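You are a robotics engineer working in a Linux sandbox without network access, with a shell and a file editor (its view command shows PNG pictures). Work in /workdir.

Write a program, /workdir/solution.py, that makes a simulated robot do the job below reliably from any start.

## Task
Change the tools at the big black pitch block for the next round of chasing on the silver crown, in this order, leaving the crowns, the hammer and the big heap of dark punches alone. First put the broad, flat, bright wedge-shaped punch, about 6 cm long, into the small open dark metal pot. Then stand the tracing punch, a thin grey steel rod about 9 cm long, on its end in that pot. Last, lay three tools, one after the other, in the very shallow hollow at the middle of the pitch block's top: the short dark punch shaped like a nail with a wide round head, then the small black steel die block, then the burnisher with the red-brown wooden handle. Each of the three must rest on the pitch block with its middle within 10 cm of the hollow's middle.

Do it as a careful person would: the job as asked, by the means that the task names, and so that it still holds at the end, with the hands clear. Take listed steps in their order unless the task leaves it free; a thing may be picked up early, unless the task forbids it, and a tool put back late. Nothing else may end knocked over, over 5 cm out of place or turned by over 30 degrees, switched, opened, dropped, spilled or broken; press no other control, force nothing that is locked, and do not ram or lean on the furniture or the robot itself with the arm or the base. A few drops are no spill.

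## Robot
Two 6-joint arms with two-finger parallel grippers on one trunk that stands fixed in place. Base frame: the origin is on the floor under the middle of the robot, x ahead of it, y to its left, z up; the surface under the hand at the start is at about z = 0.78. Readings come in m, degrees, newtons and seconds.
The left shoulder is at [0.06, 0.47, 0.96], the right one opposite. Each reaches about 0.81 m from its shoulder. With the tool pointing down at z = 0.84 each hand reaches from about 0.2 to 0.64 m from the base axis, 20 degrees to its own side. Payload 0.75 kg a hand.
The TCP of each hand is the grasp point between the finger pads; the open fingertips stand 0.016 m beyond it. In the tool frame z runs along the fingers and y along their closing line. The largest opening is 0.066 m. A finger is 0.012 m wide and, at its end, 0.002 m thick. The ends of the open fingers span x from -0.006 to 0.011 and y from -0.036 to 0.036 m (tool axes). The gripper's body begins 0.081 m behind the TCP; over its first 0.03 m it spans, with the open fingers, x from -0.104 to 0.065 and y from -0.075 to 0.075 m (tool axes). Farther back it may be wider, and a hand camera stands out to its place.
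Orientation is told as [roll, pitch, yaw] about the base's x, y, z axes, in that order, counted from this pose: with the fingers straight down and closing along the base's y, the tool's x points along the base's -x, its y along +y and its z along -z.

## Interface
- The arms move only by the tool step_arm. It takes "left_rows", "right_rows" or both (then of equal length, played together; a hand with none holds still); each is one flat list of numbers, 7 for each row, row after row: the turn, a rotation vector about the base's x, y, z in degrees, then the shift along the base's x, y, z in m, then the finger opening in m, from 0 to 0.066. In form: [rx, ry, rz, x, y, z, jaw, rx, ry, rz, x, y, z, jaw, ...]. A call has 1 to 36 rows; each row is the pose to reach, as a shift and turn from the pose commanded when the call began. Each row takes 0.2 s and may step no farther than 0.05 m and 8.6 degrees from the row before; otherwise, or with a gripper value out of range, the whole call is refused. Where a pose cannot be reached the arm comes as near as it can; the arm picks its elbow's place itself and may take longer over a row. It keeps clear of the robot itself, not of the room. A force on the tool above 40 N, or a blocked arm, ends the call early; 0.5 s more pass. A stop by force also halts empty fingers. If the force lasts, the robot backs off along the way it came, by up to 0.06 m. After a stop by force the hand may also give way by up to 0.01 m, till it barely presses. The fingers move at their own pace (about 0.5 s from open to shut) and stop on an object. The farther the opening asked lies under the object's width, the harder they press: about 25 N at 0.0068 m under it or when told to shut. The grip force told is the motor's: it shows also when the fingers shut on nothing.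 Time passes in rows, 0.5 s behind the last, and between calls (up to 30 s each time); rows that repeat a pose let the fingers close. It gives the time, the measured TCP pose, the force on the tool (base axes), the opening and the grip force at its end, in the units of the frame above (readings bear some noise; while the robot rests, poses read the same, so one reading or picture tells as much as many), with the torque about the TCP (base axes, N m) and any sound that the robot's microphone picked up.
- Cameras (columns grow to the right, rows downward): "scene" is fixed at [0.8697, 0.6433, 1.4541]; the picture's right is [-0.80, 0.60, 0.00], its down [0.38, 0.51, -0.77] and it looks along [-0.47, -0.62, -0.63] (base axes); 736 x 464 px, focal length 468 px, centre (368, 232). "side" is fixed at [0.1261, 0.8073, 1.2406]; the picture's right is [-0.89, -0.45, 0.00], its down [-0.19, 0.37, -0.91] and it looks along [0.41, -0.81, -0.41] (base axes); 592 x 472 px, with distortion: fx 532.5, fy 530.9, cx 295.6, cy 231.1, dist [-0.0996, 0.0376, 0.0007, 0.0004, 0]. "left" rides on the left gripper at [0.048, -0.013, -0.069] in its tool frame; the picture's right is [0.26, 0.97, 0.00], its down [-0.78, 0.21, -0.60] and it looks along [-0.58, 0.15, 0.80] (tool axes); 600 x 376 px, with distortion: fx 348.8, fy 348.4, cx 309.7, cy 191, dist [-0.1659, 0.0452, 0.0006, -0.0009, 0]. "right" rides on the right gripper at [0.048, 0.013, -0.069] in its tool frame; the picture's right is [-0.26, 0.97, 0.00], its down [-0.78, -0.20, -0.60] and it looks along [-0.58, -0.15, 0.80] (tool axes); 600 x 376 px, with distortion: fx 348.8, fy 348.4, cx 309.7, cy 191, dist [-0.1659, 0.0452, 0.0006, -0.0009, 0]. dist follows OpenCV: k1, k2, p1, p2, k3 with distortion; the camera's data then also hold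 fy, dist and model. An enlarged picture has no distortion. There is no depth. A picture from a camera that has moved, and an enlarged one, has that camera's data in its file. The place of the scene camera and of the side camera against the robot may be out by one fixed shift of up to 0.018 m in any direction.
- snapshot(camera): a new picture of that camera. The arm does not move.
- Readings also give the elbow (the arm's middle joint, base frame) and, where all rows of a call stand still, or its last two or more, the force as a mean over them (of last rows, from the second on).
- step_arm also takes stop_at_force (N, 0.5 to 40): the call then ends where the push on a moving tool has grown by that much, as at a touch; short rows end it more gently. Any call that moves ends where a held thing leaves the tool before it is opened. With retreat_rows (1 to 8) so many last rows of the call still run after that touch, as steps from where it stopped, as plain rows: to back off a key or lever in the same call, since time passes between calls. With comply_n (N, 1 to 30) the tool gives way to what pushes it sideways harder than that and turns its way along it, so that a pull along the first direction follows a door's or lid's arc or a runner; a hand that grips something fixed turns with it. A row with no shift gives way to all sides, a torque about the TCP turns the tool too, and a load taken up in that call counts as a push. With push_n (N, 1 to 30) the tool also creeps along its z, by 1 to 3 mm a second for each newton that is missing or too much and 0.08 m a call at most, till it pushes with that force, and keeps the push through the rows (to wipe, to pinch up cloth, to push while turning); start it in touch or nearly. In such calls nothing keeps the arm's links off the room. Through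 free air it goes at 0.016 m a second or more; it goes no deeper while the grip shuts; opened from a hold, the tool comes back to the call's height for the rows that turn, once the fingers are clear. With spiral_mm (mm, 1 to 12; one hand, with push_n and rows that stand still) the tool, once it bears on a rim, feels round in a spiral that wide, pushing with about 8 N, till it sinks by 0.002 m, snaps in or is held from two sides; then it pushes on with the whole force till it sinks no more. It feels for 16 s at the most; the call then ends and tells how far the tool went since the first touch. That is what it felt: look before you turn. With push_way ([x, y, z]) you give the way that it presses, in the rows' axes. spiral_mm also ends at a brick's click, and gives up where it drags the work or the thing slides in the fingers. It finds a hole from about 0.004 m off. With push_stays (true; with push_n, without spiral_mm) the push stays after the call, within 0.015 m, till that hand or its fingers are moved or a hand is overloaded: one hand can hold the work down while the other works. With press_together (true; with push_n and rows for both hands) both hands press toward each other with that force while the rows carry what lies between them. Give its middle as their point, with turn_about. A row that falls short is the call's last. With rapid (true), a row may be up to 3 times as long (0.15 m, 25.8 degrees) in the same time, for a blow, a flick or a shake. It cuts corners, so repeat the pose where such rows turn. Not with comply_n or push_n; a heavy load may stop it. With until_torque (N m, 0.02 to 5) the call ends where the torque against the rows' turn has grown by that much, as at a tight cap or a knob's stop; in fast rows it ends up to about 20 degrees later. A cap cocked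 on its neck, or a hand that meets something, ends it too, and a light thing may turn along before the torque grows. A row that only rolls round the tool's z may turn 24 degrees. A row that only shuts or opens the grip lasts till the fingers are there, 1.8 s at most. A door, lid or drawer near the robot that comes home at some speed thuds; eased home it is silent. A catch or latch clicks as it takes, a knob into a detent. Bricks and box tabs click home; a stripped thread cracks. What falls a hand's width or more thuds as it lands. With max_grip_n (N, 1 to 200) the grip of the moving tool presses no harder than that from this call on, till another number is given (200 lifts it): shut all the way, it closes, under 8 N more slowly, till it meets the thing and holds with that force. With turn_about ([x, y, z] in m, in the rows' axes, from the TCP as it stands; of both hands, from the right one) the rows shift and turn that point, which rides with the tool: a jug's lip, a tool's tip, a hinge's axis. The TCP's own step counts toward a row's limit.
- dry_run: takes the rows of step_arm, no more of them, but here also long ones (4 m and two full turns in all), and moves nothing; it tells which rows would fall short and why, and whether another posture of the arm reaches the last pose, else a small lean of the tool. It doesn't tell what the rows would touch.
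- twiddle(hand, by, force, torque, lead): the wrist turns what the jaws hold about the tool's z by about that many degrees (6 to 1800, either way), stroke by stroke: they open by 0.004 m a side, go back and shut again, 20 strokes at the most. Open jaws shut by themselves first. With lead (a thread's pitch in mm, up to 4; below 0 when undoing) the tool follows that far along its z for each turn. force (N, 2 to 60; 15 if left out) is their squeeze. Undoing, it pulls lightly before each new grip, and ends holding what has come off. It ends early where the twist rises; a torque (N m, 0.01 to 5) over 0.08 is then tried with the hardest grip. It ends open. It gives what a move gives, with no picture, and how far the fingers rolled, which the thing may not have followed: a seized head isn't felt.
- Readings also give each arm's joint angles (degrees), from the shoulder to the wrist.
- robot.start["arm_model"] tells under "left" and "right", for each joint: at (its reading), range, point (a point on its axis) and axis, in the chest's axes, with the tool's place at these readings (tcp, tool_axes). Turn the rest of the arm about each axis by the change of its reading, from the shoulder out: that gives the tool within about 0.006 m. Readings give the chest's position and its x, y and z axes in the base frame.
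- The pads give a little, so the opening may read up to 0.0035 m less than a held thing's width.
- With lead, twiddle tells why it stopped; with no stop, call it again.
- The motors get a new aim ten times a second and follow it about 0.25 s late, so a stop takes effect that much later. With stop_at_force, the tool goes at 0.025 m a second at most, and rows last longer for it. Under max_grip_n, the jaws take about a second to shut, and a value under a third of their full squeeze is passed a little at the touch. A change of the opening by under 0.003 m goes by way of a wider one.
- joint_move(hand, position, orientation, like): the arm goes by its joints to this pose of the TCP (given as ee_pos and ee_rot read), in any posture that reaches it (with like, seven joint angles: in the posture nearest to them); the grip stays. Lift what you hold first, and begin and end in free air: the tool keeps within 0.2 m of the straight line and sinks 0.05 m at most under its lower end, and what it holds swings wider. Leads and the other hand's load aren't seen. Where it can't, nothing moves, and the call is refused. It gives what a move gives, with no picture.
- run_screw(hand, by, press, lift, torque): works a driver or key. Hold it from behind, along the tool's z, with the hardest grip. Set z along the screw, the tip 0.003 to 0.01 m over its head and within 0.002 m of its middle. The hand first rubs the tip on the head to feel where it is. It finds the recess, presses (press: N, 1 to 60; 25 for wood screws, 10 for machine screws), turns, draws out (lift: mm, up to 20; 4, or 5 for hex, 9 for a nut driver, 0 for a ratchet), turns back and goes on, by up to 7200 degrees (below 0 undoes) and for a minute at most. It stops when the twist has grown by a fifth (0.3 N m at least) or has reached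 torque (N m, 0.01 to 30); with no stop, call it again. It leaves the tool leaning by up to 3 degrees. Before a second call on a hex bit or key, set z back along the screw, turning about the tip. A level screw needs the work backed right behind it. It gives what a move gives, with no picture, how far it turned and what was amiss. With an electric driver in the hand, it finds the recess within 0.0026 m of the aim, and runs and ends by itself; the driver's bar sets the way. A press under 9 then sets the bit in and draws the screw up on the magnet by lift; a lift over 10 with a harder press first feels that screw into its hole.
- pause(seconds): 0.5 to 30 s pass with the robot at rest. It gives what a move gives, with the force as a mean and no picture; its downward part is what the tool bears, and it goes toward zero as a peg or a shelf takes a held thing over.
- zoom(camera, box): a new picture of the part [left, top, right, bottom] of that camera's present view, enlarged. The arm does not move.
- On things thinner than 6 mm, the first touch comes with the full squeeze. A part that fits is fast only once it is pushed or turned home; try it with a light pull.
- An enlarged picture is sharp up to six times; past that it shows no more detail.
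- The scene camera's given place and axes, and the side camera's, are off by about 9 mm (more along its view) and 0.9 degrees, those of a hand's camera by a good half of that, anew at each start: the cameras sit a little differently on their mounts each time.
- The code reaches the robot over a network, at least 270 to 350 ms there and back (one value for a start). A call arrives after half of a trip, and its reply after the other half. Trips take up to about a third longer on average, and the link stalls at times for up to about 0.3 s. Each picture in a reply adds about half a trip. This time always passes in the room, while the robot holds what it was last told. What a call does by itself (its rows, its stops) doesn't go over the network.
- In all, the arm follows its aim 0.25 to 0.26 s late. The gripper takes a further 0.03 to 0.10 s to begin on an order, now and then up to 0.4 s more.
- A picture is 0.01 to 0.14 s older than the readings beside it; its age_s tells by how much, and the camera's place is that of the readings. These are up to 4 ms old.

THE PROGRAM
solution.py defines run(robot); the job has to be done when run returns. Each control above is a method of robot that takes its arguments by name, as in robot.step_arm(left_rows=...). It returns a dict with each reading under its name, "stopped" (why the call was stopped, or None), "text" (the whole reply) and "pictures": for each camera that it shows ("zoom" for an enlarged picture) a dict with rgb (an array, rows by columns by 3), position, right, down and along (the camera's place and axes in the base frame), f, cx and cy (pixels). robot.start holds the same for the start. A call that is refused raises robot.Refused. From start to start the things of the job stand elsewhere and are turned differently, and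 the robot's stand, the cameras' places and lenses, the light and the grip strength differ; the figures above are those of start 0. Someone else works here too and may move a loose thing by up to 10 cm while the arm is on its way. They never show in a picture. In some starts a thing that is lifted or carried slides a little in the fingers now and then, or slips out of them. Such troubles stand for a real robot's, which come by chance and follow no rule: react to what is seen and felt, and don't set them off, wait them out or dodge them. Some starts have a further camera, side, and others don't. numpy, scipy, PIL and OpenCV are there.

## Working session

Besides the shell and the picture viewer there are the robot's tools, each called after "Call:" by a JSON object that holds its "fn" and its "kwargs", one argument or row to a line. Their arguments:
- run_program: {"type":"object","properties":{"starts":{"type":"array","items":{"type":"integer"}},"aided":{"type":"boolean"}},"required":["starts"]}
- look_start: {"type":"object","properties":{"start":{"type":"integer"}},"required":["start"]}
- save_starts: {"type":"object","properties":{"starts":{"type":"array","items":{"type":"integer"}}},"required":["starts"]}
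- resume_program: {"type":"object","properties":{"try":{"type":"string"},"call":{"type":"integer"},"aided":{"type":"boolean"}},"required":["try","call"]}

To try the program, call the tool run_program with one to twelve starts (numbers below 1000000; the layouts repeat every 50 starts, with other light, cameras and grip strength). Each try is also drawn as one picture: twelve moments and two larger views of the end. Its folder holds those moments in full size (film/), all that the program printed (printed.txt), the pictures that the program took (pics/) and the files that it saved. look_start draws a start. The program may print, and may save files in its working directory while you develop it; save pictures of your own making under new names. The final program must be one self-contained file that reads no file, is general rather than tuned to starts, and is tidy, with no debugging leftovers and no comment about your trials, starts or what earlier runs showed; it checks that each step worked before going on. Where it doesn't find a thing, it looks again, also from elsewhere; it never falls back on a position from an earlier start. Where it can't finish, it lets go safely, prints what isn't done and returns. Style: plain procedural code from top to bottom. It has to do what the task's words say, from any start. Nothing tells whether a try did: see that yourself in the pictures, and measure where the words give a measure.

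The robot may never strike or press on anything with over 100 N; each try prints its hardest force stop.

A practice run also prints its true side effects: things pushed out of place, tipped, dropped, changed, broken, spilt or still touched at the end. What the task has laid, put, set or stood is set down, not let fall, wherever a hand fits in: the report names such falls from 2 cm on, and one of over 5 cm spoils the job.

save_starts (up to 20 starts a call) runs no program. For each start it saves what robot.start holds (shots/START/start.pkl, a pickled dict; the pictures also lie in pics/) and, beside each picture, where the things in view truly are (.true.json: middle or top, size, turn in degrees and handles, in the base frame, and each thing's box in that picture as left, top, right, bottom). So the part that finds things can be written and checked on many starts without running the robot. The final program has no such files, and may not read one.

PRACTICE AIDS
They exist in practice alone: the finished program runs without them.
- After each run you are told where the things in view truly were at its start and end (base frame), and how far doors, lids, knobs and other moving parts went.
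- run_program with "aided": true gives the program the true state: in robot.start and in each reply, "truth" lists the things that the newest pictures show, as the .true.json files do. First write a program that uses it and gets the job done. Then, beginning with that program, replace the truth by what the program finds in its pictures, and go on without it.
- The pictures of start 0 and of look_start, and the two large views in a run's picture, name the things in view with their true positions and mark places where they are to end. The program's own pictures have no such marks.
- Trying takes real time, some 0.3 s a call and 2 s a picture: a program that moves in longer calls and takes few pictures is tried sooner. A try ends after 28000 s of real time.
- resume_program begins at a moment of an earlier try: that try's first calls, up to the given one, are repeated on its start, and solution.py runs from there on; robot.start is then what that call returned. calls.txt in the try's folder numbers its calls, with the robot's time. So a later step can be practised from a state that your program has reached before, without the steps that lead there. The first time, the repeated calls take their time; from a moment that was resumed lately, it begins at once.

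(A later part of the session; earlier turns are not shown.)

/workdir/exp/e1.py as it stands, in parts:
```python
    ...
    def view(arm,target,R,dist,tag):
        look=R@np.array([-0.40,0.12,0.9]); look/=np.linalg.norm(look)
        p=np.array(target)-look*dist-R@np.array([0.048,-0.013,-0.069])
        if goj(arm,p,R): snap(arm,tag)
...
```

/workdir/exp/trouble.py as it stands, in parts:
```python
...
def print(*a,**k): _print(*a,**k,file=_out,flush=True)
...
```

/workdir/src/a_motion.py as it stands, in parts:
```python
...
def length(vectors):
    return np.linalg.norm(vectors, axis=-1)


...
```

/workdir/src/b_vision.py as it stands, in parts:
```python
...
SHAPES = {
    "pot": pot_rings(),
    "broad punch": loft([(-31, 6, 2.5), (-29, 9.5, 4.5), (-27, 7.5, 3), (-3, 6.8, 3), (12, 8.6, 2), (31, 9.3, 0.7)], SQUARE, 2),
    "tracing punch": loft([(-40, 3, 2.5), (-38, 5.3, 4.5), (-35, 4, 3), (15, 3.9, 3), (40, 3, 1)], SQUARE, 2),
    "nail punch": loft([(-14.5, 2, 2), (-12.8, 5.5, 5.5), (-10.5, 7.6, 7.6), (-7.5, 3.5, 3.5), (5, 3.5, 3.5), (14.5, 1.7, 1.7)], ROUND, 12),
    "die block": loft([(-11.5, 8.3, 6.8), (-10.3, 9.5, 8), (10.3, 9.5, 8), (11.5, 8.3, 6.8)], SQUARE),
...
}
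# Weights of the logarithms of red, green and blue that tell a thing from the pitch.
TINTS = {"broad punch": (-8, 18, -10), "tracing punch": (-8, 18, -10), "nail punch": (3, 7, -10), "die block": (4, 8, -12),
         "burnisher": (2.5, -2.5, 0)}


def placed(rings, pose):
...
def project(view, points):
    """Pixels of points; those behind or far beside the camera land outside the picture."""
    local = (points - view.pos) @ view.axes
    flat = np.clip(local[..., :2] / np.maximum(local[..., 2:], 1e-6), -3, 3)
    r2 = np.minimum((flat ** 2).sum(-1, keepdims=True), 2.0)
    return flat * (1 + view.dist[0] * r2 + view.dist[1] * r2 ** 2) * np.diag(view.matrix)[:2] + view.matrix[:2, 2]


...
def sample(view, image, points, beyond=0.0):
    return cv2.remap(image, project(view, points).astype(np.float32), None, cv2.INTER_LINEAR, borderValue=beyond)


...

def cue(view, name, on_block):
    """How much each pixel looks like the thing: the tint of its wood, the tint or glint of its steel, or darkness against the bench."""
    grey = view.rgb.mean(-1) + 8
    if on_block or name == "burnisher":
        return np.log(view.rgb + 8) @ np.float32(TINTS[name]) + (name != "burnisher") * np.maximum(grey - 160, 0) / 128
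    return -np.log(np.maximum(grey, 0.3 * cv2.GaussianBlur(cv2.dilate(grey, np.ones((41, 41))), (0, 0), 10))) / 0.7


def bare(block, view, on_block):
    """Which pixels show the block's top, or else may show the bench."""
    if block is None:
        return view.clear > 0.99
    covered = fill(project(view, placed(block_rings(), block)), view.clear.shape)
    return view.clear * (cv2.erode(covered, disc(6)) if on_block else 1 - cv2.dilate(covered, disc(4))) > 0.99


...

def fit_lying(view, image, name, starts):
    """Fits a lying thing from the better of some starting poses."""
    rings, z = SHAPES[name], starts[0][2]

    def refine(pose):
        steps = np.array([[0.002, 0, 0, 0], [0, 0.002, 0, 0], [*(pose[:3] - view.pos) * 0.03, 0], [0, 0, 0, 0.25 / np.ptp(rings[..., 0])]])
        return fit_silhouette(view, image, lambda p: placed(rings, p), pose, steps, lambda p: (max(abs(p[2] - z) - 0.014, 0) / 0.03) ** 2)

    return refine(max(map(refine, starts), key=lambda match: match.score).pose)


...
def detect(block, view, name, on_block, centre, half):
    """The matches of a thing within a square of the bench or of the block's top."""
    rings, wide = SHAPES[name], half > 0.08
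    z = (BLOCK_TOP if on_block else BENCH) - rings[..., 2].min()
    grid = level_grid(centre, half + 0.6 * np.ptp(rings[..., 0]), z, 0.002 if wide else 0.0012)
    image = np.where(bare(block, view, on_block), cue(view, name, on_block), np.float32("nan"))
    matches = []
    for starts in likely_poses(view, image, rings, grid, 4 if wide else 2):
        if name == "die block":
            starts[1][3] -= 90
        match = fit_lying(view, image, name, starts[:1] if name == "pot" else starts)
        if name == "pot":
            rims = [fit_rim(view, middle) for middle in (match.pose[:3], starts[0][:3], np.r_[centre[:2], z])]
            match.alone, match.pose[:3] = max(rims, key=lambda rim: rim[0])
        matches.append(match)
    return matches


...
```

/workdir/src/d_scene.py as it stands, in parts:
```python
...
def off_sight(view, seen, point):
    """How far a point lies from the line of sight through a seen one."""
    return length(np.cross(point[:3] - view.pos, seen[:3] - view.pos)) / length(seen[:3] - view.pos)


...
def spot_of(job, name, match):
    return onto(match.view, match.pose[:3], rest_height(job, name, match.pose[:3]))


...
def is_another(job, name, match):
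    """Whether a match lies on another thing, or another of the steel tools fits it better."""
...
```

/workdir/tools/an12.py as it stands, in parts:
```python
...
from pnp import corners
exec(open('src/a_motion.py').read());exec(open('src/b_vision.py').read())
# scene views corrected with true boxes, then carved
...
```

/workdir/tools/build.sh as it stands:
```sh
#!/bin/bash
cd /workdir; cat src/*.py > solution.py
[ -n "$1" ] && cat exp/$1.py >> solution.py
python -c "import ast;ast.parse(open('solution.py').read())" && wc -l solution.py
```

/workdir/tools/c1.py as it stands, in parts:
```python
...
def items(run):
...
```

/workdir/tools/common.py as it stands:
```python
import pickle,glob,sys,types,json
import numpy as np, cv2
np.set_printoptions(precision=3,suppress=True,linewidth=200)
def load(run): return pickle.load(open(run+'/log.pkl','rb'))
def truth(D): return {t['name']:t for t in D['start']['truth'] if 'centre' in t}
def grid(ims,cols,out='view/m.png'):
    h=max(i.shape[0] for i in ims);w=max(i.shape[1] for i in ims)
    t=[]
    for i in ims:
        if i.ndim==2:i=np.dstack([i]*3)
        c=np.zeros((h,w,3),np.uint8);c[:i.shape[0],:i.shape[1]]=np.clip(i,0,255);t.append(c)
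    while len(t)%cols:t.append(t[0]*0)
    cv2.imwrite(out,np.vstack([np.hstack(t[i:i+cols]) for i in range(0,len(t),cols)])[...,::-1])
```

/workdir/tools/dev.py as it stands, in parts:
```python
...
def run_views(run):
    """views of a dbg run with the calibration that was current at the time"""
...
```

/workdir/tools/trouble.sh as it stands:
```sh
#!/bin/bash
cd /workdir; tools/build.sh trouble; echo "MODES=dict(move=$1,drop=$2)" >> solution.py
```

View /workdir/view/m.png

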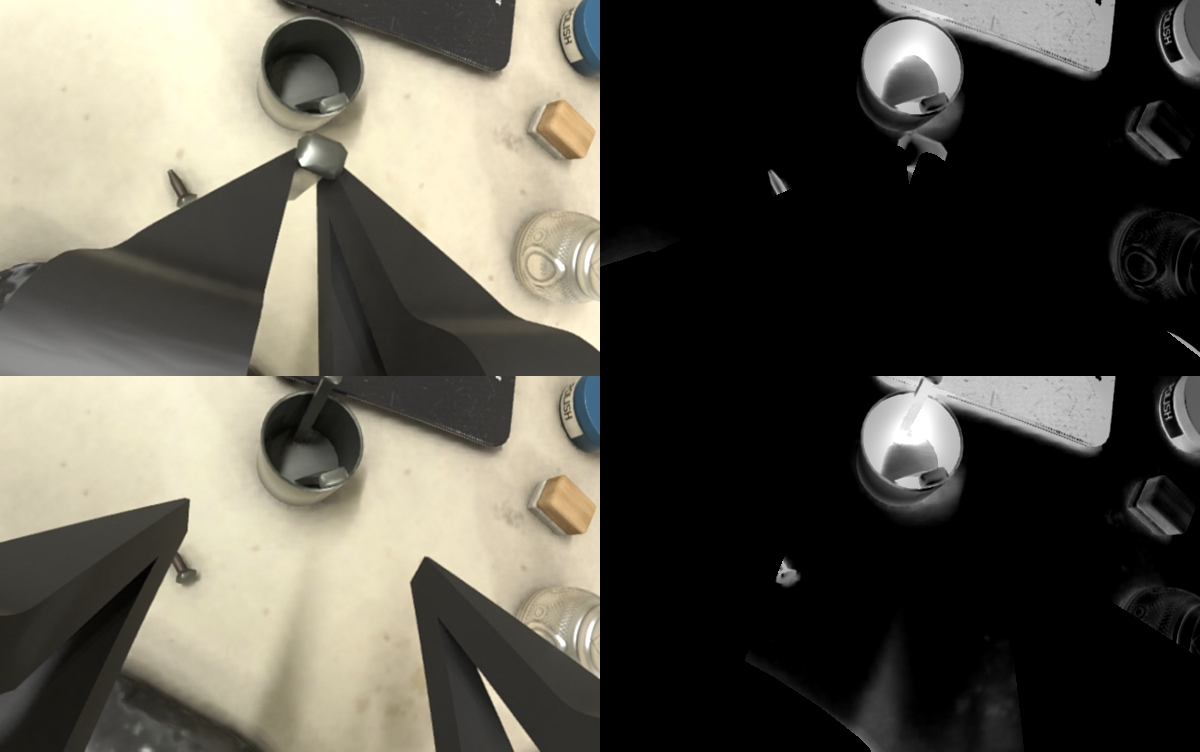

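```bash
cd /workdir && tools/trouble.sh 2 None; (timeout 560 python tools/t2.py runs/021_start10[1-8] runs/027_start205 runs/027_start208 > /tmp/t2.out 2>&1; grep -E 'runs|pot|MISS|punch' /tmp/t2.out | grep -v nail | cut -c1-110)
```

```text
1289 solution.py
runs/021_start101 70s block [ 3.2 -2.1  0.  -0.7] specks [[-0.007, 0.025, 0.001], [-0.009, 0.027, 0.001], [-0.
   pot            [ 3.9 -1.   0.   6.5] [82, 73, 69, 67]
   broad punch    [ 3.2 -1.4 -0.2  1.5] [88, 84, 83, 83, 81, 81]
   tracing punch  [ 3.5 -1.3  0.7  0. ] [88, 86, 83, 80, 79, 73]
runs/021_start102 74s block [-0.6 -3.3  0.  -0.9] specks [[-0.011, 0.027, 0.001], [-0.014, 0.029, 0.001], [-0.
   pot            [ 0.2  0.4  0.1 36. ] [80, 72]
   broad punch    [0.8 0.7 0.6 0.1] [89, 86, 84, 80, 79, 73]
   tracing punch  [ 0.3  0.4 -1.3 -0.7] [83, 80, 76, 76]
runs/021_start103 57s block [-6.9 -3.   0.  -0.2] specks [[-0.017, 0.027, 0.001], [-0.015, 0.028, 0.001], [-0.
   pot            [ -5.5   1.4  -0.1 -36.8] [82, 76, 75, 70]
   broad punch    [-6.  -0.2  1.7  0.4] [89, 85, 82, 81, 78, 78]
   tracing punch  [-5.6 -0.2  0.5 -0.6] [85, 82, 80, 79, 79]
runs/021_start104 57s block [-2.3 -1.5  0.  -0.8] specks [[-0.011, 0.027, 0.001], [-0.015, 0.029, 0.001], [-0.
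   pot            [-0.7  0.9 -0.2 -2.7] [83, 81]
   broad punch    [ 0.1  0.4 -0.3  1.9] [88, 85, 84, 83, 83, 81]
   tracing punch  [-0.4  2.8  0.   0.2] [86, 84, 83, 81, 78]
runs/021_start105 49s block [ 0.4 -3.7  0.  -1.6] specks [[-0.013, 0.024, 0.001], [-0.01, 0.025, 0.001], [-0.0
   pot            [ 1.8 -2.4 -0.2 -1.7] [77, 73, 72, 66, 42]
   broad punch    [-0.2 -2.4  1.4 -0.3] [87, 84, 81, 80, 63]
   tracing punch  [-1.  -0.6  1.3  0.1] [84, 77, 76, 76, 67]
runs/021_start106 51s block [-5.  -2.5  0.  -0.9] specks [[-0.016, 0.028, 0.001], [-0.013, 0.029, 0.001], [-0.
   pot            [-4.5  3.   0.1  8.2] [82, 71, 71, 70]
   broad punch    [-3.6  1.   0.4  0.3] [89, 86, 84, 84, 83, 81]
   tracing punch  [-3.7  1.2 -0.4  0.1] [84, 82, 82, 80]
runs/021_start107 62s block [-1.7 -1.9  0.  -0.9] specks [[-0.014, 0.026, 0.001], [-0.012, 0.027, 0.001], [-0.
   pot            [  0.1  -2.    0.1 -36. ] [78]
   broad punch    [-1.  -0.1  1.8 -0.9] [86, 83, 82, 79, 79]
   tracing punch  [-2.   1.1  0.1 -1.2] [87, 84, 82, 78, 70, 68]
runs/021_start108 66s block [-0.1  0.8  0.  -1.1] specks [[-0.012, 0.029, 0.001], [-0.01, 0.03, 0.001], [-0.01
   pot            [ -0.1   2.6   0.2 -34.5] [82, 77, 72, 66, 60, 42]
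   broad punch    [-0.2  1.4 -1.2  2.2] [87, 85, 84, 84, 82, 81]
   tracing punch  [ 2.   1.6 -0.3  0.8] [88, 84, 83, 82, 82, 77]
runs/027_start205 58s block [-0.3 -2.2  0.  -1. ] specks [[-0.012, 0.025, 0.001], [-0.014, 0.027, 0.001], [-0.
   pot            [ 1.2 -2.2 -0.2 -5.5] [76, 74, 70, 67, 41]
   broad punch    [-0.8 -0.8  2.   0.5] [87, 86, 82, 80, 73]
   tracing punch  [-2.3  1.2  0.4  0.8] [79, 73, 70, 69]
runs/027_start208 54s block [ 0.5 -1.1  0.  -0.7] specks [[-0.012, 0.026, 0.001], [-0.015, 0.028, 0.001], [-0.
   pot            [0.4 1.9 0.1 7.4] [81, 76, 70, 66, 57]
   broad punch    [ 0.3 -1.  -1.1  2. ] [87, 84, 84, 83, 83, 82]
   tracing punch  [ 1.9 -0.5 -0.   0.6] [85, 85, 82, 80, 80, 73]
```

Call:
{"fn": "run_program", "kwargs": {
  "starts": [213],
  "aided": true
}}

```text
start 213: the program ran to its end; ended at 759 s after 393 calls; force stops 0; side effects: none; picture: runs/031_start213/film.png
truly, at the start (base frame, m): broad punch middle [0.48, 0.03, 0.854], turned -90.0 degrees; punch pot middle [0.67, 0.309, 0.807], turned -70.0 degrees; tracing punch middle [0.44, -0.09, 0.854], turned -90.0 degrees; punch pot top [0.67, 0.309, 0.784], turned -70.0 degrees; doming punch middle [0.445, 0.342, 0.785], turned 55.0 degrees; pitch block hollow top [0.555, -0.028, 0.842], turned 90.0 degrees; steel die block middle [0.374, 0.281, 0.788], turned 42.0 degrees; burnisher middle [0.497, -0.411, 0.788], turned -160.0 degrees; pitch block middle [0.518, -0.027, 0.819], turned 90.0 degrees; silver offcut middle [0.544, 0.005, 0.843], turned 90.0 degrees; middle left upper drawer middle [0.477, -0.225, 0.637], slid to 0.0 (shut 0.0, open 0.34)
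truly, at the end (base frame, m): broad punch middle [0.677, 0.292, 0.814], turned 116.0 degrees; punch pot middle [0.669, 0.309, 0.807], turned -70.0 degrees; tracing punch middle [0.659, 0.331, 0.824], turned -59.0 degrees; punch pot top [0.669, 0.309, 0.784], turned -70.0 degrees; doming punch middle [0.534, -0.031, 0.847], turned 134.0 degrees; pitch block hollow top [0.555, -0.028, 0.842], turned 90.0 degrees; steel die block middle [0.564, 0.037, 0.85], turned 134.0 degrees; burnisher middle [0.552, -0.079, 0.862], turned 15.0 degrees; scale tare button middle [0.594, 0.485, 0.799], slid to -0.0 (shut 0.0, open 0.002); scale middle [0.68, 0.54, 0.789], turned -90.0 degrees
truly, parts that move: middle left upper drawer slides from 0 (shut) to 340 (open) mm: 0 at the start, 0 to 0 on the way, 0 at the end; scale tare button slides from 0 (shut) to 2 (open) mm: -0 at the start, -0 to -0 on the way, -0 at the end; far left upper drawer slides from 0 (shut) to 340 (open) mm: 0 at the start, 0 to 0 on the way, 0 at the end
```

```bash
cd /workdir && grep -E 'SIM|False|STOP|stopped|Not|cannot' runs/031_start213/trace.txt | cut -c1-150; tools/trouble.sh None "(0.1,1)"
```

```text
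   SIM moved broad punch [ 8.4 32.7  0. ]
# 61 t  146 grasp -> False broad punch w 34.1 (cpu 0.2)
   SIM moved pot [-88.2  25.9   0. ]
# 97 t  205  see -> False pot [ 582.3  334.8  835.  -147.2] sc  | true [670. 309. 807.] y-70 t0 #97 (cpu 0.2)
   SIM moved tracing punch [33.1 24.2  0. ]
#152 t  324 grasp -> False tracing punch w 25.9 (cpu 0.4)
   SIM moved pot [-15.8  66.4   0. ]
#188 t  382  see -> False pot [654.5 375.  834.9  48.8] sc  | true [669. 309. 807.] y-70 t0 #188 (cpu 0.3)
   SIM moved nail punch [93.3 -4.7  0. ]
#228 t  458 grasp -> False nail punch w 28.1 (cpu 0.3)
#230 t  462 see -> False nail punch [538.6 337.4 785.3  70.6] sc  | true [445. 342. 785.] y55 t12 #230 (cpu 0.1)
   SIM moved die block [46.  85.6  0. ]
#292 t  578 grasp -> False die block w 40.1 (cpu 0.2)
#294 t  583 see -> False die block [422.3 366.8 788.1 136.3] sc  | true [374. 281. 788.] y42 t0 #294 (cpu 0.3)
   SIM moved burnisher [21.7 32.   0. ]
#355 t  691 grasp -> False burnisher w 36.1 (cpu 0.8)
1289 solution.py
```

Call:
{"fn": "run_program", "kwargs": {
  "starts": [214,215,217],
  "aided": true
}}

```text
start 214: the program ran to its end; ended at 272 s after 101 calls; force stops 0; side effects: none; picture: runs/032_start214/film.png
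truly, at the start (base frame, m): broad punch middle [0.48, 0.08, 0.854], turned -90.0 degrees; punch pot middle [0.643, 0.359, 0.807], turned -130.0 degrees; tracing punch middle [0.44, -0.04, 0.854], turned -90.0 degrees; punch pot top [0.643, 0.359, 0.784], turned -130.0 degrees; doming punch middle [0.523, 0.342, 0.785], turned -125.0 degrees; pitch block hollow top [0.555, 0.022, 0.842], turned 90.0 degrees; steel die block middle [0.419, 0.389, 0.788], turned 77.0 degrees; burnisher middle [0.559, -0.472, 0.788], turned -38.0 degrees; pitch block middle [0.518, 0.023, 0.819], turned 90.0 degrees; scale tare button middle [0.594, 0.535, 0.799], slid to -0.0 (shut 0.0, open 0.002)
truly, at the end (base frame, m): broad punch middle [0.585, 0.294, 0.789], turned 107.0 degrees; punch pot middle [0.643, 0.359, 0.807], turned -130.0 degrees; tracing punch middle [0.44, -0.04, 0.854], turned -90.0 degrees; punch pot top [0.643, 0.359, 0.784], turned -130.0 degrees; doming punch middle [0.523, 0.342, 0.785], turned -125.0 degrees; pitch block hollow top [0.555, 0.022, 0.842], turned 90.0 degrees; steel die block middle [0.419, 0.389, 0.788], turned 77.0 degrees; burnisher middle [0.559, -0.472, 0.788], turned -38.0 degrees; scale tare button middle [0.594, 0.535, 0.799], slid to -0.0 (shut 0.0, open 0.002); far left upper drawer middle [0.477, 0.395, 0.637], slid to 0.0 (shut 0.0, open 0.34); scale middle [0.68, 0.59, 0.789], turned -90.0 degrees
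truly, parts that move: scale tare button slides from 0 (shut) to 2 (open) mm: -0 at the start, -0 to -0 on the way, -0 at the end; far left upper drawer slides from 0 (shut) to 340 (open) mm: 0 at the start, 0 to 0 on the way, 0 at the end

start 215: the program ran to its end; ended at 249 s after 92 calls; force stops 0; side effects: none; picture: runs/032_start215/film.png
truly, at the start (base frame, m): broad punch middle [0.48, 0.13, 0.854], turned -90.0 degrees; punch pot middle [0.73, 0.426, 0.807], turned 95.0 degrees; tracing punch middle [0.44, 0.01, 0.854], turned -90.0 degrees; punch pot top [0.73, 0.426, 0.784], turned 95.0 degrees; doming punch middle [0.538, 0.384, 0.785], turned 167.0 degrees; pitch block hollow top [0.555, 0.072, 0.842], turned 90.0 degrees; steel die block middle [0.339, 0.42, 0.788], turned -145.0 degrees; burnisher middle [0.513, -0.463, 0.788], turned -90.0 degrees; pitch block middle [0.518, 0.073, 0.819], turned 90.0 degrees; silver offcut middle [0.544, 0.105, 0.843], turned 90.0 degrees; scale tare button middle [0.594, 0.585, 0.799], slid to -0.0 (shut 0.0, open 0.002); middle left upper drawer middle [0.477, -0.125, 0.637], slid to 0.0 (shut 0.0, open 0.34)
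truly, at the end (base frame, m): broad punch middle [0.693, 0.373, 0.783], turned -163.0 degrees; punch pot middle [0.73, 0.426, 0.807], turned 95.0 degrees; tracing punch middle [0.44, 0.01, 0.854], turned -90.0 degrees; punch pot top [0.73, 0.426, 0.784], turned 95.0 degrees; doming punch middle [0.538, 0.384, 0.785], turned 167.0 degrees; pitch block hollow top [0.555, 0.072, 0.842], turned 90.0 degrees; steel die block middle [0.339, 0.42, 0.788], turned -145.0 degrees; burnisher middle [0.513, -0.463, 0.788], turned -90.0 degrees; scale tare button middle [0.594, 0.585, 0.799], slid to -0.0 (shut 0.0, open 0.002); silver offcut middle [0.544, 0.105, 0.843], turned 90.0 degrees
truly, parts that move: scale tare button slides from 0 (shut) to 2 (open) mm: -0 at the start, -0 to -0 on the way, -0 at the end; middle left upper drawer slides from 0 (shut) to 340 (open) mm: 0 at the start, 0 to 0 on the way, 0 at the end

start 217: the program ran to its end; ended at 300 s after 136 calls; force stops 0; side effects: none; picture: runs/032_start217/film.png
truly, at the start (base frame, m): broad punch middle [0.48, 0.03, 0.854], turned -90.0 degrees; punch pot middle [0.507, 0.374, 0.807], turned -8.0 degrees; tracing punch middle [0.44, -0.09, 0.854], turned -90.0 degrees; punch pot top [0.507, 0.374, 0.784], turned -8.0 degrees; doming punch middle [0.427, 0.301, 0.785], turned -92.0 degrees; pitch block hollow top [0.555, -0.028, 0.842], turned 90.0 degrees; steel die block middle [0.359, 0.306, 0.788], turned 150.0 degrees; burnisher middle [0.645, -0.38, 0.788], turned -65.0 degrees; pitch block middle [0.518, -0.027, 0.819], turned 90.0 degrees
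truly, at the end (base frame, m): broad punch middle [0.516, 0.36, 0.813], turned 123.0 degrees; punch pot middle [0.507, 0.374, 0.807], turned -8.0 degrees; tracing punch middle [0.562, 0.261, 0.783], turned -104.0 degrees; punch pot top [0.507, 0.374, 0.784], turned -8.0 degrees; doming punch middle [0.427, 0.301, 0.785], turned -92.0 degrees; pitch block hollow top [0.555, -0.028, 0.842], turned 90.0 degrees; steel die block middle [0.359, 0.306, 0.788], turned 150.0 degrees; burnisher middle [0.645, -0.38, 0.788], turned -65.0 degrees; scale tare button middle [0.594, 0.485, 0.799], slid to -0.0 (shut 0.0, open 0.002); scale middle [0.68, 0.54, 0.789], turned -90.0 degrees
truly, parts that move: scale tare button slides from 0 (shut) to 2 (open) mm: -0 at the start, -0 to -0 on the way, -0 at the end; far left upper drawer slides from 0 (shut) to 340 (open) mm: 0 at the start, 0 to 0 on the way, 0 at the end; middle left upper drawer slides from 0 (shut) to 340 (open) mm: 0 at the start, 0 to 0 on the way, 0 at the end
```

```bash
cd /workdir && for s in 214 215 217; do echo == $s; tail -n +9 runs/032_start$s/trace.txt | grep -v INHAND | cut -c1-190 | awk '/SIM drop/{f=1} f' | head -32; done
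```

```text
== 214
   SIM drop broad punch [546.6 256.4 933.2]
The broad punch slipped out of the fingers.
# 65 t  156  carry -> False aim [561.5 425.5 963.3] miss [ -15.1 -168.3  -28.5] w 0.1 (cpu 0.0)
# 65 t  156 put_in_pot -> False  (cpu 0.0)
#100 t  269 search -> False broad punch unknown (cpu 22.4)
Not done: broad punch, tracing punch, nail punch, die block, burnisher
FINAL pot | true [643. 359. 807.] y-130 t0 #101 ; broad | true [585. 294. 789.] y107 t90 #101 ; traci | true [440. -40. 854.] y-90 t2 #101 ; nail  | true [523. 342. 785.] y-125 t12 #101 ; di
END clock 272.2 calls 101 cpu 80
== 215
   SIM drop broad punch [636.2 428.3 935.4]
   SOUND 60 ['heard: thud']
The broad punch slipped out of the fingers.
# 62 t  154  carry -> False aim [643.7 480.9 943.5] miss [ -7.6 -51.5  -6.8] w 0.0 (cpu 0.0)
# 62 t  154 put_in_pot -> False  (cpu 0.0)
# 91 t  245 search -> False broad punch unknown (cpu 16.5)
Not done: broad punch, tracing punch, nail punch, die block, burnisher
FINAL pot | true [730. 426. 807.] y95 t0 #92 ; broad | true [693. 373. 783.] y-163 t2 #92 ; traci | true [440.  10. 854.] y-90 t2 #92 ; nail  | true [538. 384. 785.] y167 t12 #92 ; die b | t
END clock 248.8 calls 92 cpu 70
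== 217
   SIM drop broad punch [483.   55.3 905.6]
The broad punch slipped out of the fingers.
# 63 t  153  carry -> False aim [435.8 441.6 948.9] miss [  46.9 -385.9  -42.8] w 0.3 (cpu 0.0)
# 63 t  153 put_in_pot -> False  (cpu 0.0)
# 71 t  175 search -> True broad punch [480.5  28.6 853.8 -93.6] sc 0.88 | true [479.  30. 854.] y-93 t2 #71 (cpu 5.7)
# 71 t  175 plan_pick -> obj broad punch left cost 1.2 tilt 30 head -94 y.z 0.00 x.z -0.50 (cpu 0.1)
# 73 t  179 see -> True broad punch [479.5  29.  854.7 -94.5] sc 0.88 0.85 | true [479.  30. 854.] y-93 t2 #73 (cpu 0.8)
# 73 t  179 plan_pick -> obj broad punch left cost 1.2 tilt 30 head -95 y.z 0.00 x.z -0.50 (cpu 0.1)
# 75 t  184  lies_still -> True broad punch [479.5  29.  854.7 -94.5] sc 0.88 0.85 | true [479.  30. 854.] y-93 t2 #75 (cpu 0.2)
# 86 t  198  feel_down -> True aim [481.5  54.2 868.9] miss [ 0.9 -0.  -0.6] tilt 30 head -95 y.z 0.00 x.z -0.50 (cpu 0.0)
# 88 t  202 grasp -> True broad punch w 15.7 held [478.9  31.6 890.3] y-95 t1 | true [476.  32. 888.] y-95 t6 #88 (cpu 0.3)
# 89 t  210  carry -> True aim [464.2 462.7 949. ] miss [ 0.4  0.7 -2.1] w 15.7 held [468.7 456.7 919.4] y118 t78 | true [464. 459. 915.] y112 t83 #89 (cpu 0.0)
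# 90 t  210  see -> True pot [511.2 371.6 835.3 142.8] sc 0.57 0.47 0.71 | true [507. 374. 807.] y-8 t0 #90 (cpu 0.8)
# 91 t  214  carry -> True aim [508.9 375.5 910.4] miss [ 0.5  0.7 -0.2] w 15.7 held [513.5 369.4 882.7] y119 t78 | true [510. 373. 879.] y112 t83 #91 (cpu 0.0)
#101 t  225  feel_down -> True aim [513.9 366.9 842.4] miss [ 1.4 -1.   3.4] tilt 48 head -60 y.z 0.00 x.z 0.74 held [519.5 358.9 818.3] y120 t78 | true [515. 364. 815.] y119 t81 #101 (cpu 0
#104 t  231  let_go -> None  (cpu 0.0)
#106 t  233   see -> True pot [510.9 371.4 835.3  53.1] sc 0.47 0.71 0.68 | true [507. 374. 807.] y-8 t0 #106 (cpu 0.7)
#106 t  233  head_shows -> True  (cpu 0.7)
#106 t  233 put_in_pot -> True  (cpu 1.6)
#106 t  233 plan_pick -> obj tracing punch left cost 2.0 tilt 42 head -91 y.z 0.00 x.z -0.67 (cpu 0.3)
#108 t  238 see -> True tracing punch [439.9 -90.8 852.8 -90.4] sc 0.81 0.79 0.88 | true [440. -90. 854.] y-90 t2 #108 (cpu 0.7)
#108 t  238 plan_pick -> obj tracing punch left cost 2.0 tilt 42 head -90 y.z 0.00 x.z -0.67 (cpu 0.3)
#110 t  246  lies_still -> True tracing punch [439.9 -90.8 852.8 -90.4] sc 0.81 0.79 0.88 | true [440. -90. 854.] y-90 t2 #110 (cpu 0.3)
#121 t  260  feel_down -> True aim [440.1 -60.2 866.2] miss [ 1.6 -3.2  1.9] tilt 42 head -90 y.z 0.00 x.z -0.67 (cpu 0.0)
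#123 t  265 grasp -> True tracing punch w 7.1 held [441.3 -89.2 889.7] y-91 t1 | true [442. -89. 891.] y-90 t3 #123 (cpu 0.4)
   SIM drop tracing punch [503.9 217.2 956.7]
The tracing punch slipped out of the fingers.
#127 t  274  carry -> False aim [505.1 291.6 965.6] miss [ -1.3 -74.2  -9.4] w 0.0 (cpu 0.0)
#127 t  274 put_in_pot -> False  (cpu 0.0)
#133 t  293 search -> True tracing punch [ 565.8  256.1  783.5 -105.2] sc 0.71 | true [562. 261. 783.] y-104 t178 #133 (cpu 4.1)
#133 t  293 plan_pick -> None ERR AttributeError("'NoneType' object has no attribute 'arm'") (cpu 0.0)
#135 t  296 see -> True tracing punch [ 565.8  256.6  783.5 -104.8] sc 0.71 0.71 | true [562. 261. 783.] y-104 t178 #135 (cpu 0.5)
```

```bash
cd /workdir && python - <<'E'
import sys;sys.path.insert(0,'tools')
from dev import *
ims=[]
for run,ns,name in (('032_start214',(66,72),'broad punch'),('032_start215',(63,69),'broad punch'),('032_start217',(128,136),'tracing punch')):
    V,block,D=run_views(run);k=0
    for n in sorted(V):
        if ns[0]<=n<=ns[1]+3 and k<3:
            v=V[n];k+=1;t=v.truth.get(name)
            if t:
                c=np.array(t['centre'])
                print(run,n,[(np.round(m.pose,3).tolist(),round(m.score,2),round(m.seen,2),round(m.alone,2)) for m in detect(block,v,name,False,c,.025)])
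            im=np.ascontiguousarray(np.clip(v.rgb,0,255).astype(np.uint8));cv2.putText(im,'%s %d'%(run[-3:],n),(3,20),0,.7,(255,0,0),2);ims.append(im)
grid(ims,3)
E
```

```text
032_start214 67 [([0.579, 0.291, 0.77, 286.636], np.float64(0.51), np.float64(0.95), 0.6), ([0.631, 0.357, 0.783, 288.454], np.float64(0.54), np.float64(1.0), 0.27)]
032_start214 69 [([0.579, 0.295, 0.777, 286.001], np.float64(0.63), np.float64(1.0), 0.73), ([0.63, 0.347, 0.79, 165.772], np.float64(0.55), np.float64(1.0), 0.21)]
032_start214 71 [([0.576, 0.294, 0.769, 284.469], np.float64(0.56), np.float64(1.0), 0.65)]
032_start215 64 [([0.721, 0.416, 0.797, 104.079], np.float64(0.56), np.float64(1.0), 0.37), ([0.697, 0.38, 0.798, 200.796], np.float64(0.52), np.float64(1.0), 0.26)]
032_start215 66 [([0.71, 0.412, 0.786, 94.649], np.float64(0.5), np.float64(1.0), 0.5), ([0.748, 0.428, 0.798, 73.914], np.float64(0.45), np.float64(1.0), 0.41)]
032_start215 68 [([0.691, 0.375, 0.799, 197.945], np.float64(0.44), np.float64(1.0), 0.5), ([0.742, 0.414, 0.782, 335.312], np.float64(0.48), np.float64(1.0), 0.31)]
032_start217 129 [([0.562, 0.258, 0.783, 258.534], np.float64(0.43), np.float64(0.99), 0.6)]
032_start217 131 [([0.559, 0.256, 0.797, 73.954], np.float64(0.71), np.float64(0.88), 0.73)]
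032_start217 133 [([0.566, 0.256, 0.783, 254.949], np.float64(0.72), np.float64(1.0), 0.75)]
```

View /workdir/view/m.png

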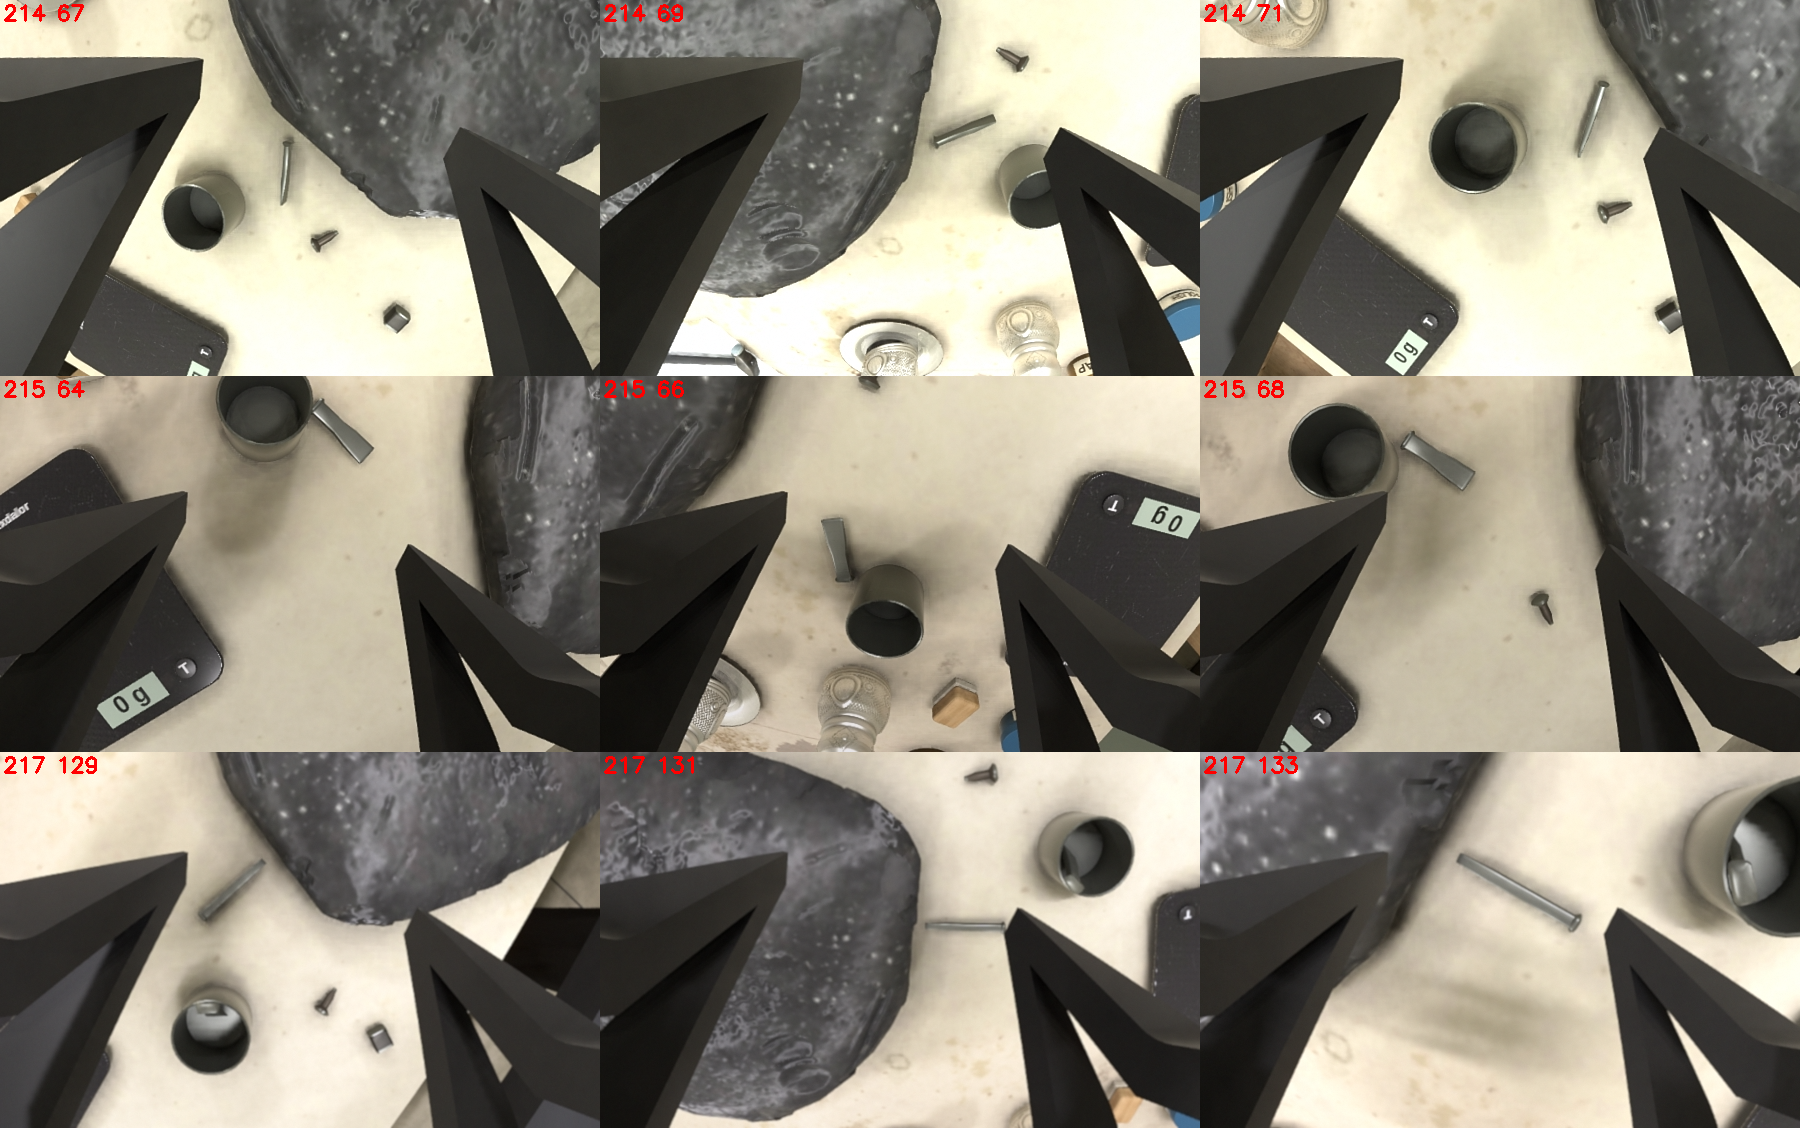

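```bash
cd /workdir && cat > tools/bench1.py <<'E'
import sys;sys.path.insert(0,'tools')
import dev
from dev import *
G=[]
for run,name in (('030_start212','broad punch'),('032_start214','broad punch'),('032_start215','broad punch'),('032_start217','tracing punch')):
    V,block,D=run_views(run);k=0
    for n,v in V.items():
        t=v.truth.get(name)
        if not t or t['centre'][2]>.795: continue
        c=np.array(t['centre']);px=project(v,c)
        if length(c-v.pos)>.36 or not(60<px[0]<540 and 30<px[1]<340) or sample(v,v.clear,c[None,None])[0,0]<1: continue
        k+=1
        if k<=5: G.append((run,n,name,v,block,c))
print([(g[0][-3:],g[1]) for g in G])
def mk(lv,kd,kw,kg=0):
    def c(view,name,on_block):
        grey=view.rgb.mean(-1)+8;L=np.log(view.rgb+8)
        return np.float32(-kd*np.log(np.maximum(grey,lv*cv2.GaussianBlur(cv2.dilate(grey,np.ones((41,41))),(0,0),10)))+L@np.float32([-kw-kg,kg,kw]))
    return c
if __name__=='__main__':
  for key in [(.3,1.4,0),(.6,3,0),(.6,0,6),(.6,2,4),(.6,2,2,6),(.6,0,2,12),(.7,2,0,10),(.6,2,0,16)]:
    dev.cue=mk(*key)
    R=[max([m.score for m in detect(b,v,name,False,c,.025) if off_sight(v,m.pose,c)<.015],default=0) for r,n,name,v,b,c in G]
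    print(key,np.round(R,2))
E
time python tools/bench1.py
```

```text
[('212', 95), ('212', 167), ('212', 185), ('214', 67), ('214', 69), ('214', 71), ('214', 73), ('214', 81), ('215', 64), ('215', 66), ('215', 68), ('217', 129), ('217', 131), ('217', 133), ('217', 135)]
(0.3, 1.4, 0) [0.68 0.55 0.52 0.51 0.63 0.56 0.59 0.67 0.52 0.   0.43 0.43 0.71 0.72 0.71]
(0.6, 3, 0) [0.73 0.62 0.6  0.   0.69 0.55 0.49 0.68 0.51 0.   0.51 0.48 0.75 0.76 0.76]
(0.6, 0, 6) [0.82 0.85 0.87 0.   0.42 0.41 0.41 0.   0.8  0.81 0.85 0.83 0.77 0.82 0.83]
(0.6, 2, 4) [0.88 0.78 0.71 0.59 0.68 0.63 0.59 0.7  0.78 0.71 0.76 0.8  0.85 0.86 0.86]
(0.6, 2, 2, 6) [0.89 0.8  0.74 0.62 0.7  0.64 0.61 0.73 0.77 0.77 0.79 0.83 0.86 0.88 0.88]
(0.6, 0, 2, 12) [0.87 0.9  0.9  0.42 0.44 0.42 0.42 0.41 0.8  0.84 0.88 0.88 0.83 0.87 0.87]
(0.7, 2, 0, 10) [0.85 0.73 0.72 0.51 0.62 0.47 0.52 0.63 0.74 0.78 0.77 0.81 0.8  0.84 0.84]
(0.6, 2, 0, 16) [0.9  0.84 0.82 0.62 0.72 0.63 0.61 0.71 0.77 0.84 0.84 0.87 0.87 0.9  0.9 ]
real	0m42.368s
user	0m39.707s
sys	0m0.895s
```

```bash
cd /workdir && python - <<'E'
p='src/b_vision.py';s=open(p).read()
old=s[s.index('def cue('):s.index('def bare(')]
new='''def cue(view, name, on_block):
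    """How much each pixel looks like the thing: by its tint and glint on the pitch, by its darkness and tint on the bench."""
    grey, colour = view.rgb.mean(-1) + 8, np.log(view.rgb + 8)
    if on_block or name == "burnisher":
        return colour @ np.float32(TINTS[name]) + (name != "burnisher") * np.maximum(grey - 160, 0) / 128
    darkness = -np.log(np.maximum(grey, 0.3 * cv2.GaussianBlur(cv2.dilate(grey, np.ones((41, 41))), (0, 0), 10))) / 0.7
    return darkness + colour @ np.float32(BENCH_TINTS.get(name, (0, 0, 0)))


'''
s=s.replace(old,new)
s=s.replace('''that tell a thing from the pitch.''','''that tell a thing from the pitch, and bright steel from the bench.''')
s=s.replace('''         "burnisher": (2.5, -2.5, 0)}
''','''         "burnisher": (2.5, -2.5, 0)}
BENCH_TINTS = {"broad punch": (-20, 20, 0), "tracing punch": (-20, 20, 0)}
''')
s=s.replace('''def fit_lying(view, image, name, starts):
    """Fits a lying thing from the better of some starting poses."""
    rings, z = SHAPES[name], starts[0][2]
''','''def fit_lying(view, image, rings, starts):
    """Fits a lying shape from the better of some starting poses."""
    z = starts[0][2]
''')
s=s.replace('''        match = fit_lying(view, image, name, starts[:1] if name == "pot" else starts)
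        if name == "pot":
''','''        match = fit_lying(view, image, rings, starts[:1] if name == "pot" else starts)
        if name == "broad punch" and 0.45 < match.score < 0.75:
            on_edge = fit_lying(view, image, rings[..., [0, 2, 1]], starts)
            match = on_edge if on_edge.score > max(match.score, 0.75) else match
        if name == "pot":
''')
open(p,'w').write(s)
E
cat > /tmp/b2.py <<'E'
import sys;sys.path.insert(0,'tools')
from bench1 import *
job=SimpleNamespace(block=None,things={},potted={})
for r,n,name,v,b,c in G:
    job.block=b
    ms=[m for m in detect(b,v,name,False,c,.025) if off_sight(v,m.pose,c)<.015]
    other='tracing punch' if name=='broad punch' else 'broad punch'
    print(r[-3:],n,[('%.2f/%.2f'%(m.score,m.alone),np.round((spot_of(job,name,m)-c[:2])*1000),round(m.pose[3]-v.truth[name]['yaw'])%360,is_another(job,name,m)) for m in ms],'as other',np.round([m.score for m in detect(b,v,other,False,c,.025) if off_sight(v,m.pose,c)<.025],2))
E
python /tmp/b2.py
```

```text
[('212', 95), ('212', 167), ('212', 185), ('214', 67), ('214', 69), ('214', 71), ('214', 73), ('214', 81), ('215', 64), ('215', 66), ('215', 68), ('217', 129), ('217', 131), ('217', 133), ('217', 135)]
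212 95 [('0.93/0.93', array([-4.,  2.]), 1, False)] as other [0.57]
212 167 [('0.90/0.92', array([-5.,  6.]), 2, False)] as other [0.54]
212 185 [('0.90/0.92', array([-4.,  5.]), 2, False)] as other [0.59]
214 67 [('0.85/0.85', array([-8.,  4.]), 2, False)] as other [0.78]
214 69 [('0.90/0.90', array([-7.,  3.]), 2, False)] as other [0.79]
214 71 [('0.77/0.79', array([-9.,  4.]), 3, False)] as other [0.68]
214 73 [('0.88/0.89', array([-7.,  3.]), 2, False)] as other [0.8]
214 81 [('0.84/0.83', array([-10.,   3.]), 4, False)] as other [0.71]
215 64 [('0.68/0.41', array([8., 3.]), 185, False)] as other [0.45]
215 66 [('0.87/0.83', array([1., 1.]), 182, False)] as other [0.45]
215 68 [('0.90/0.90', array([ 0., -0.]), 1, False)] as other [0.45]
217 129 [('0.86/0.87', array([ 2., -3.]), 0, False)] as other [0.78]
217 131 [('0.90/0.90', array([ 3., -3.]), 0, False)] as other [0.83]
217 133 [('0.92/0.92', array([ 4., -4.]), 359, False)] as other [0.83]
217 135 [('0.91/0.92', array([ 4., -4.]), 359, False)] as other [0.84]
```

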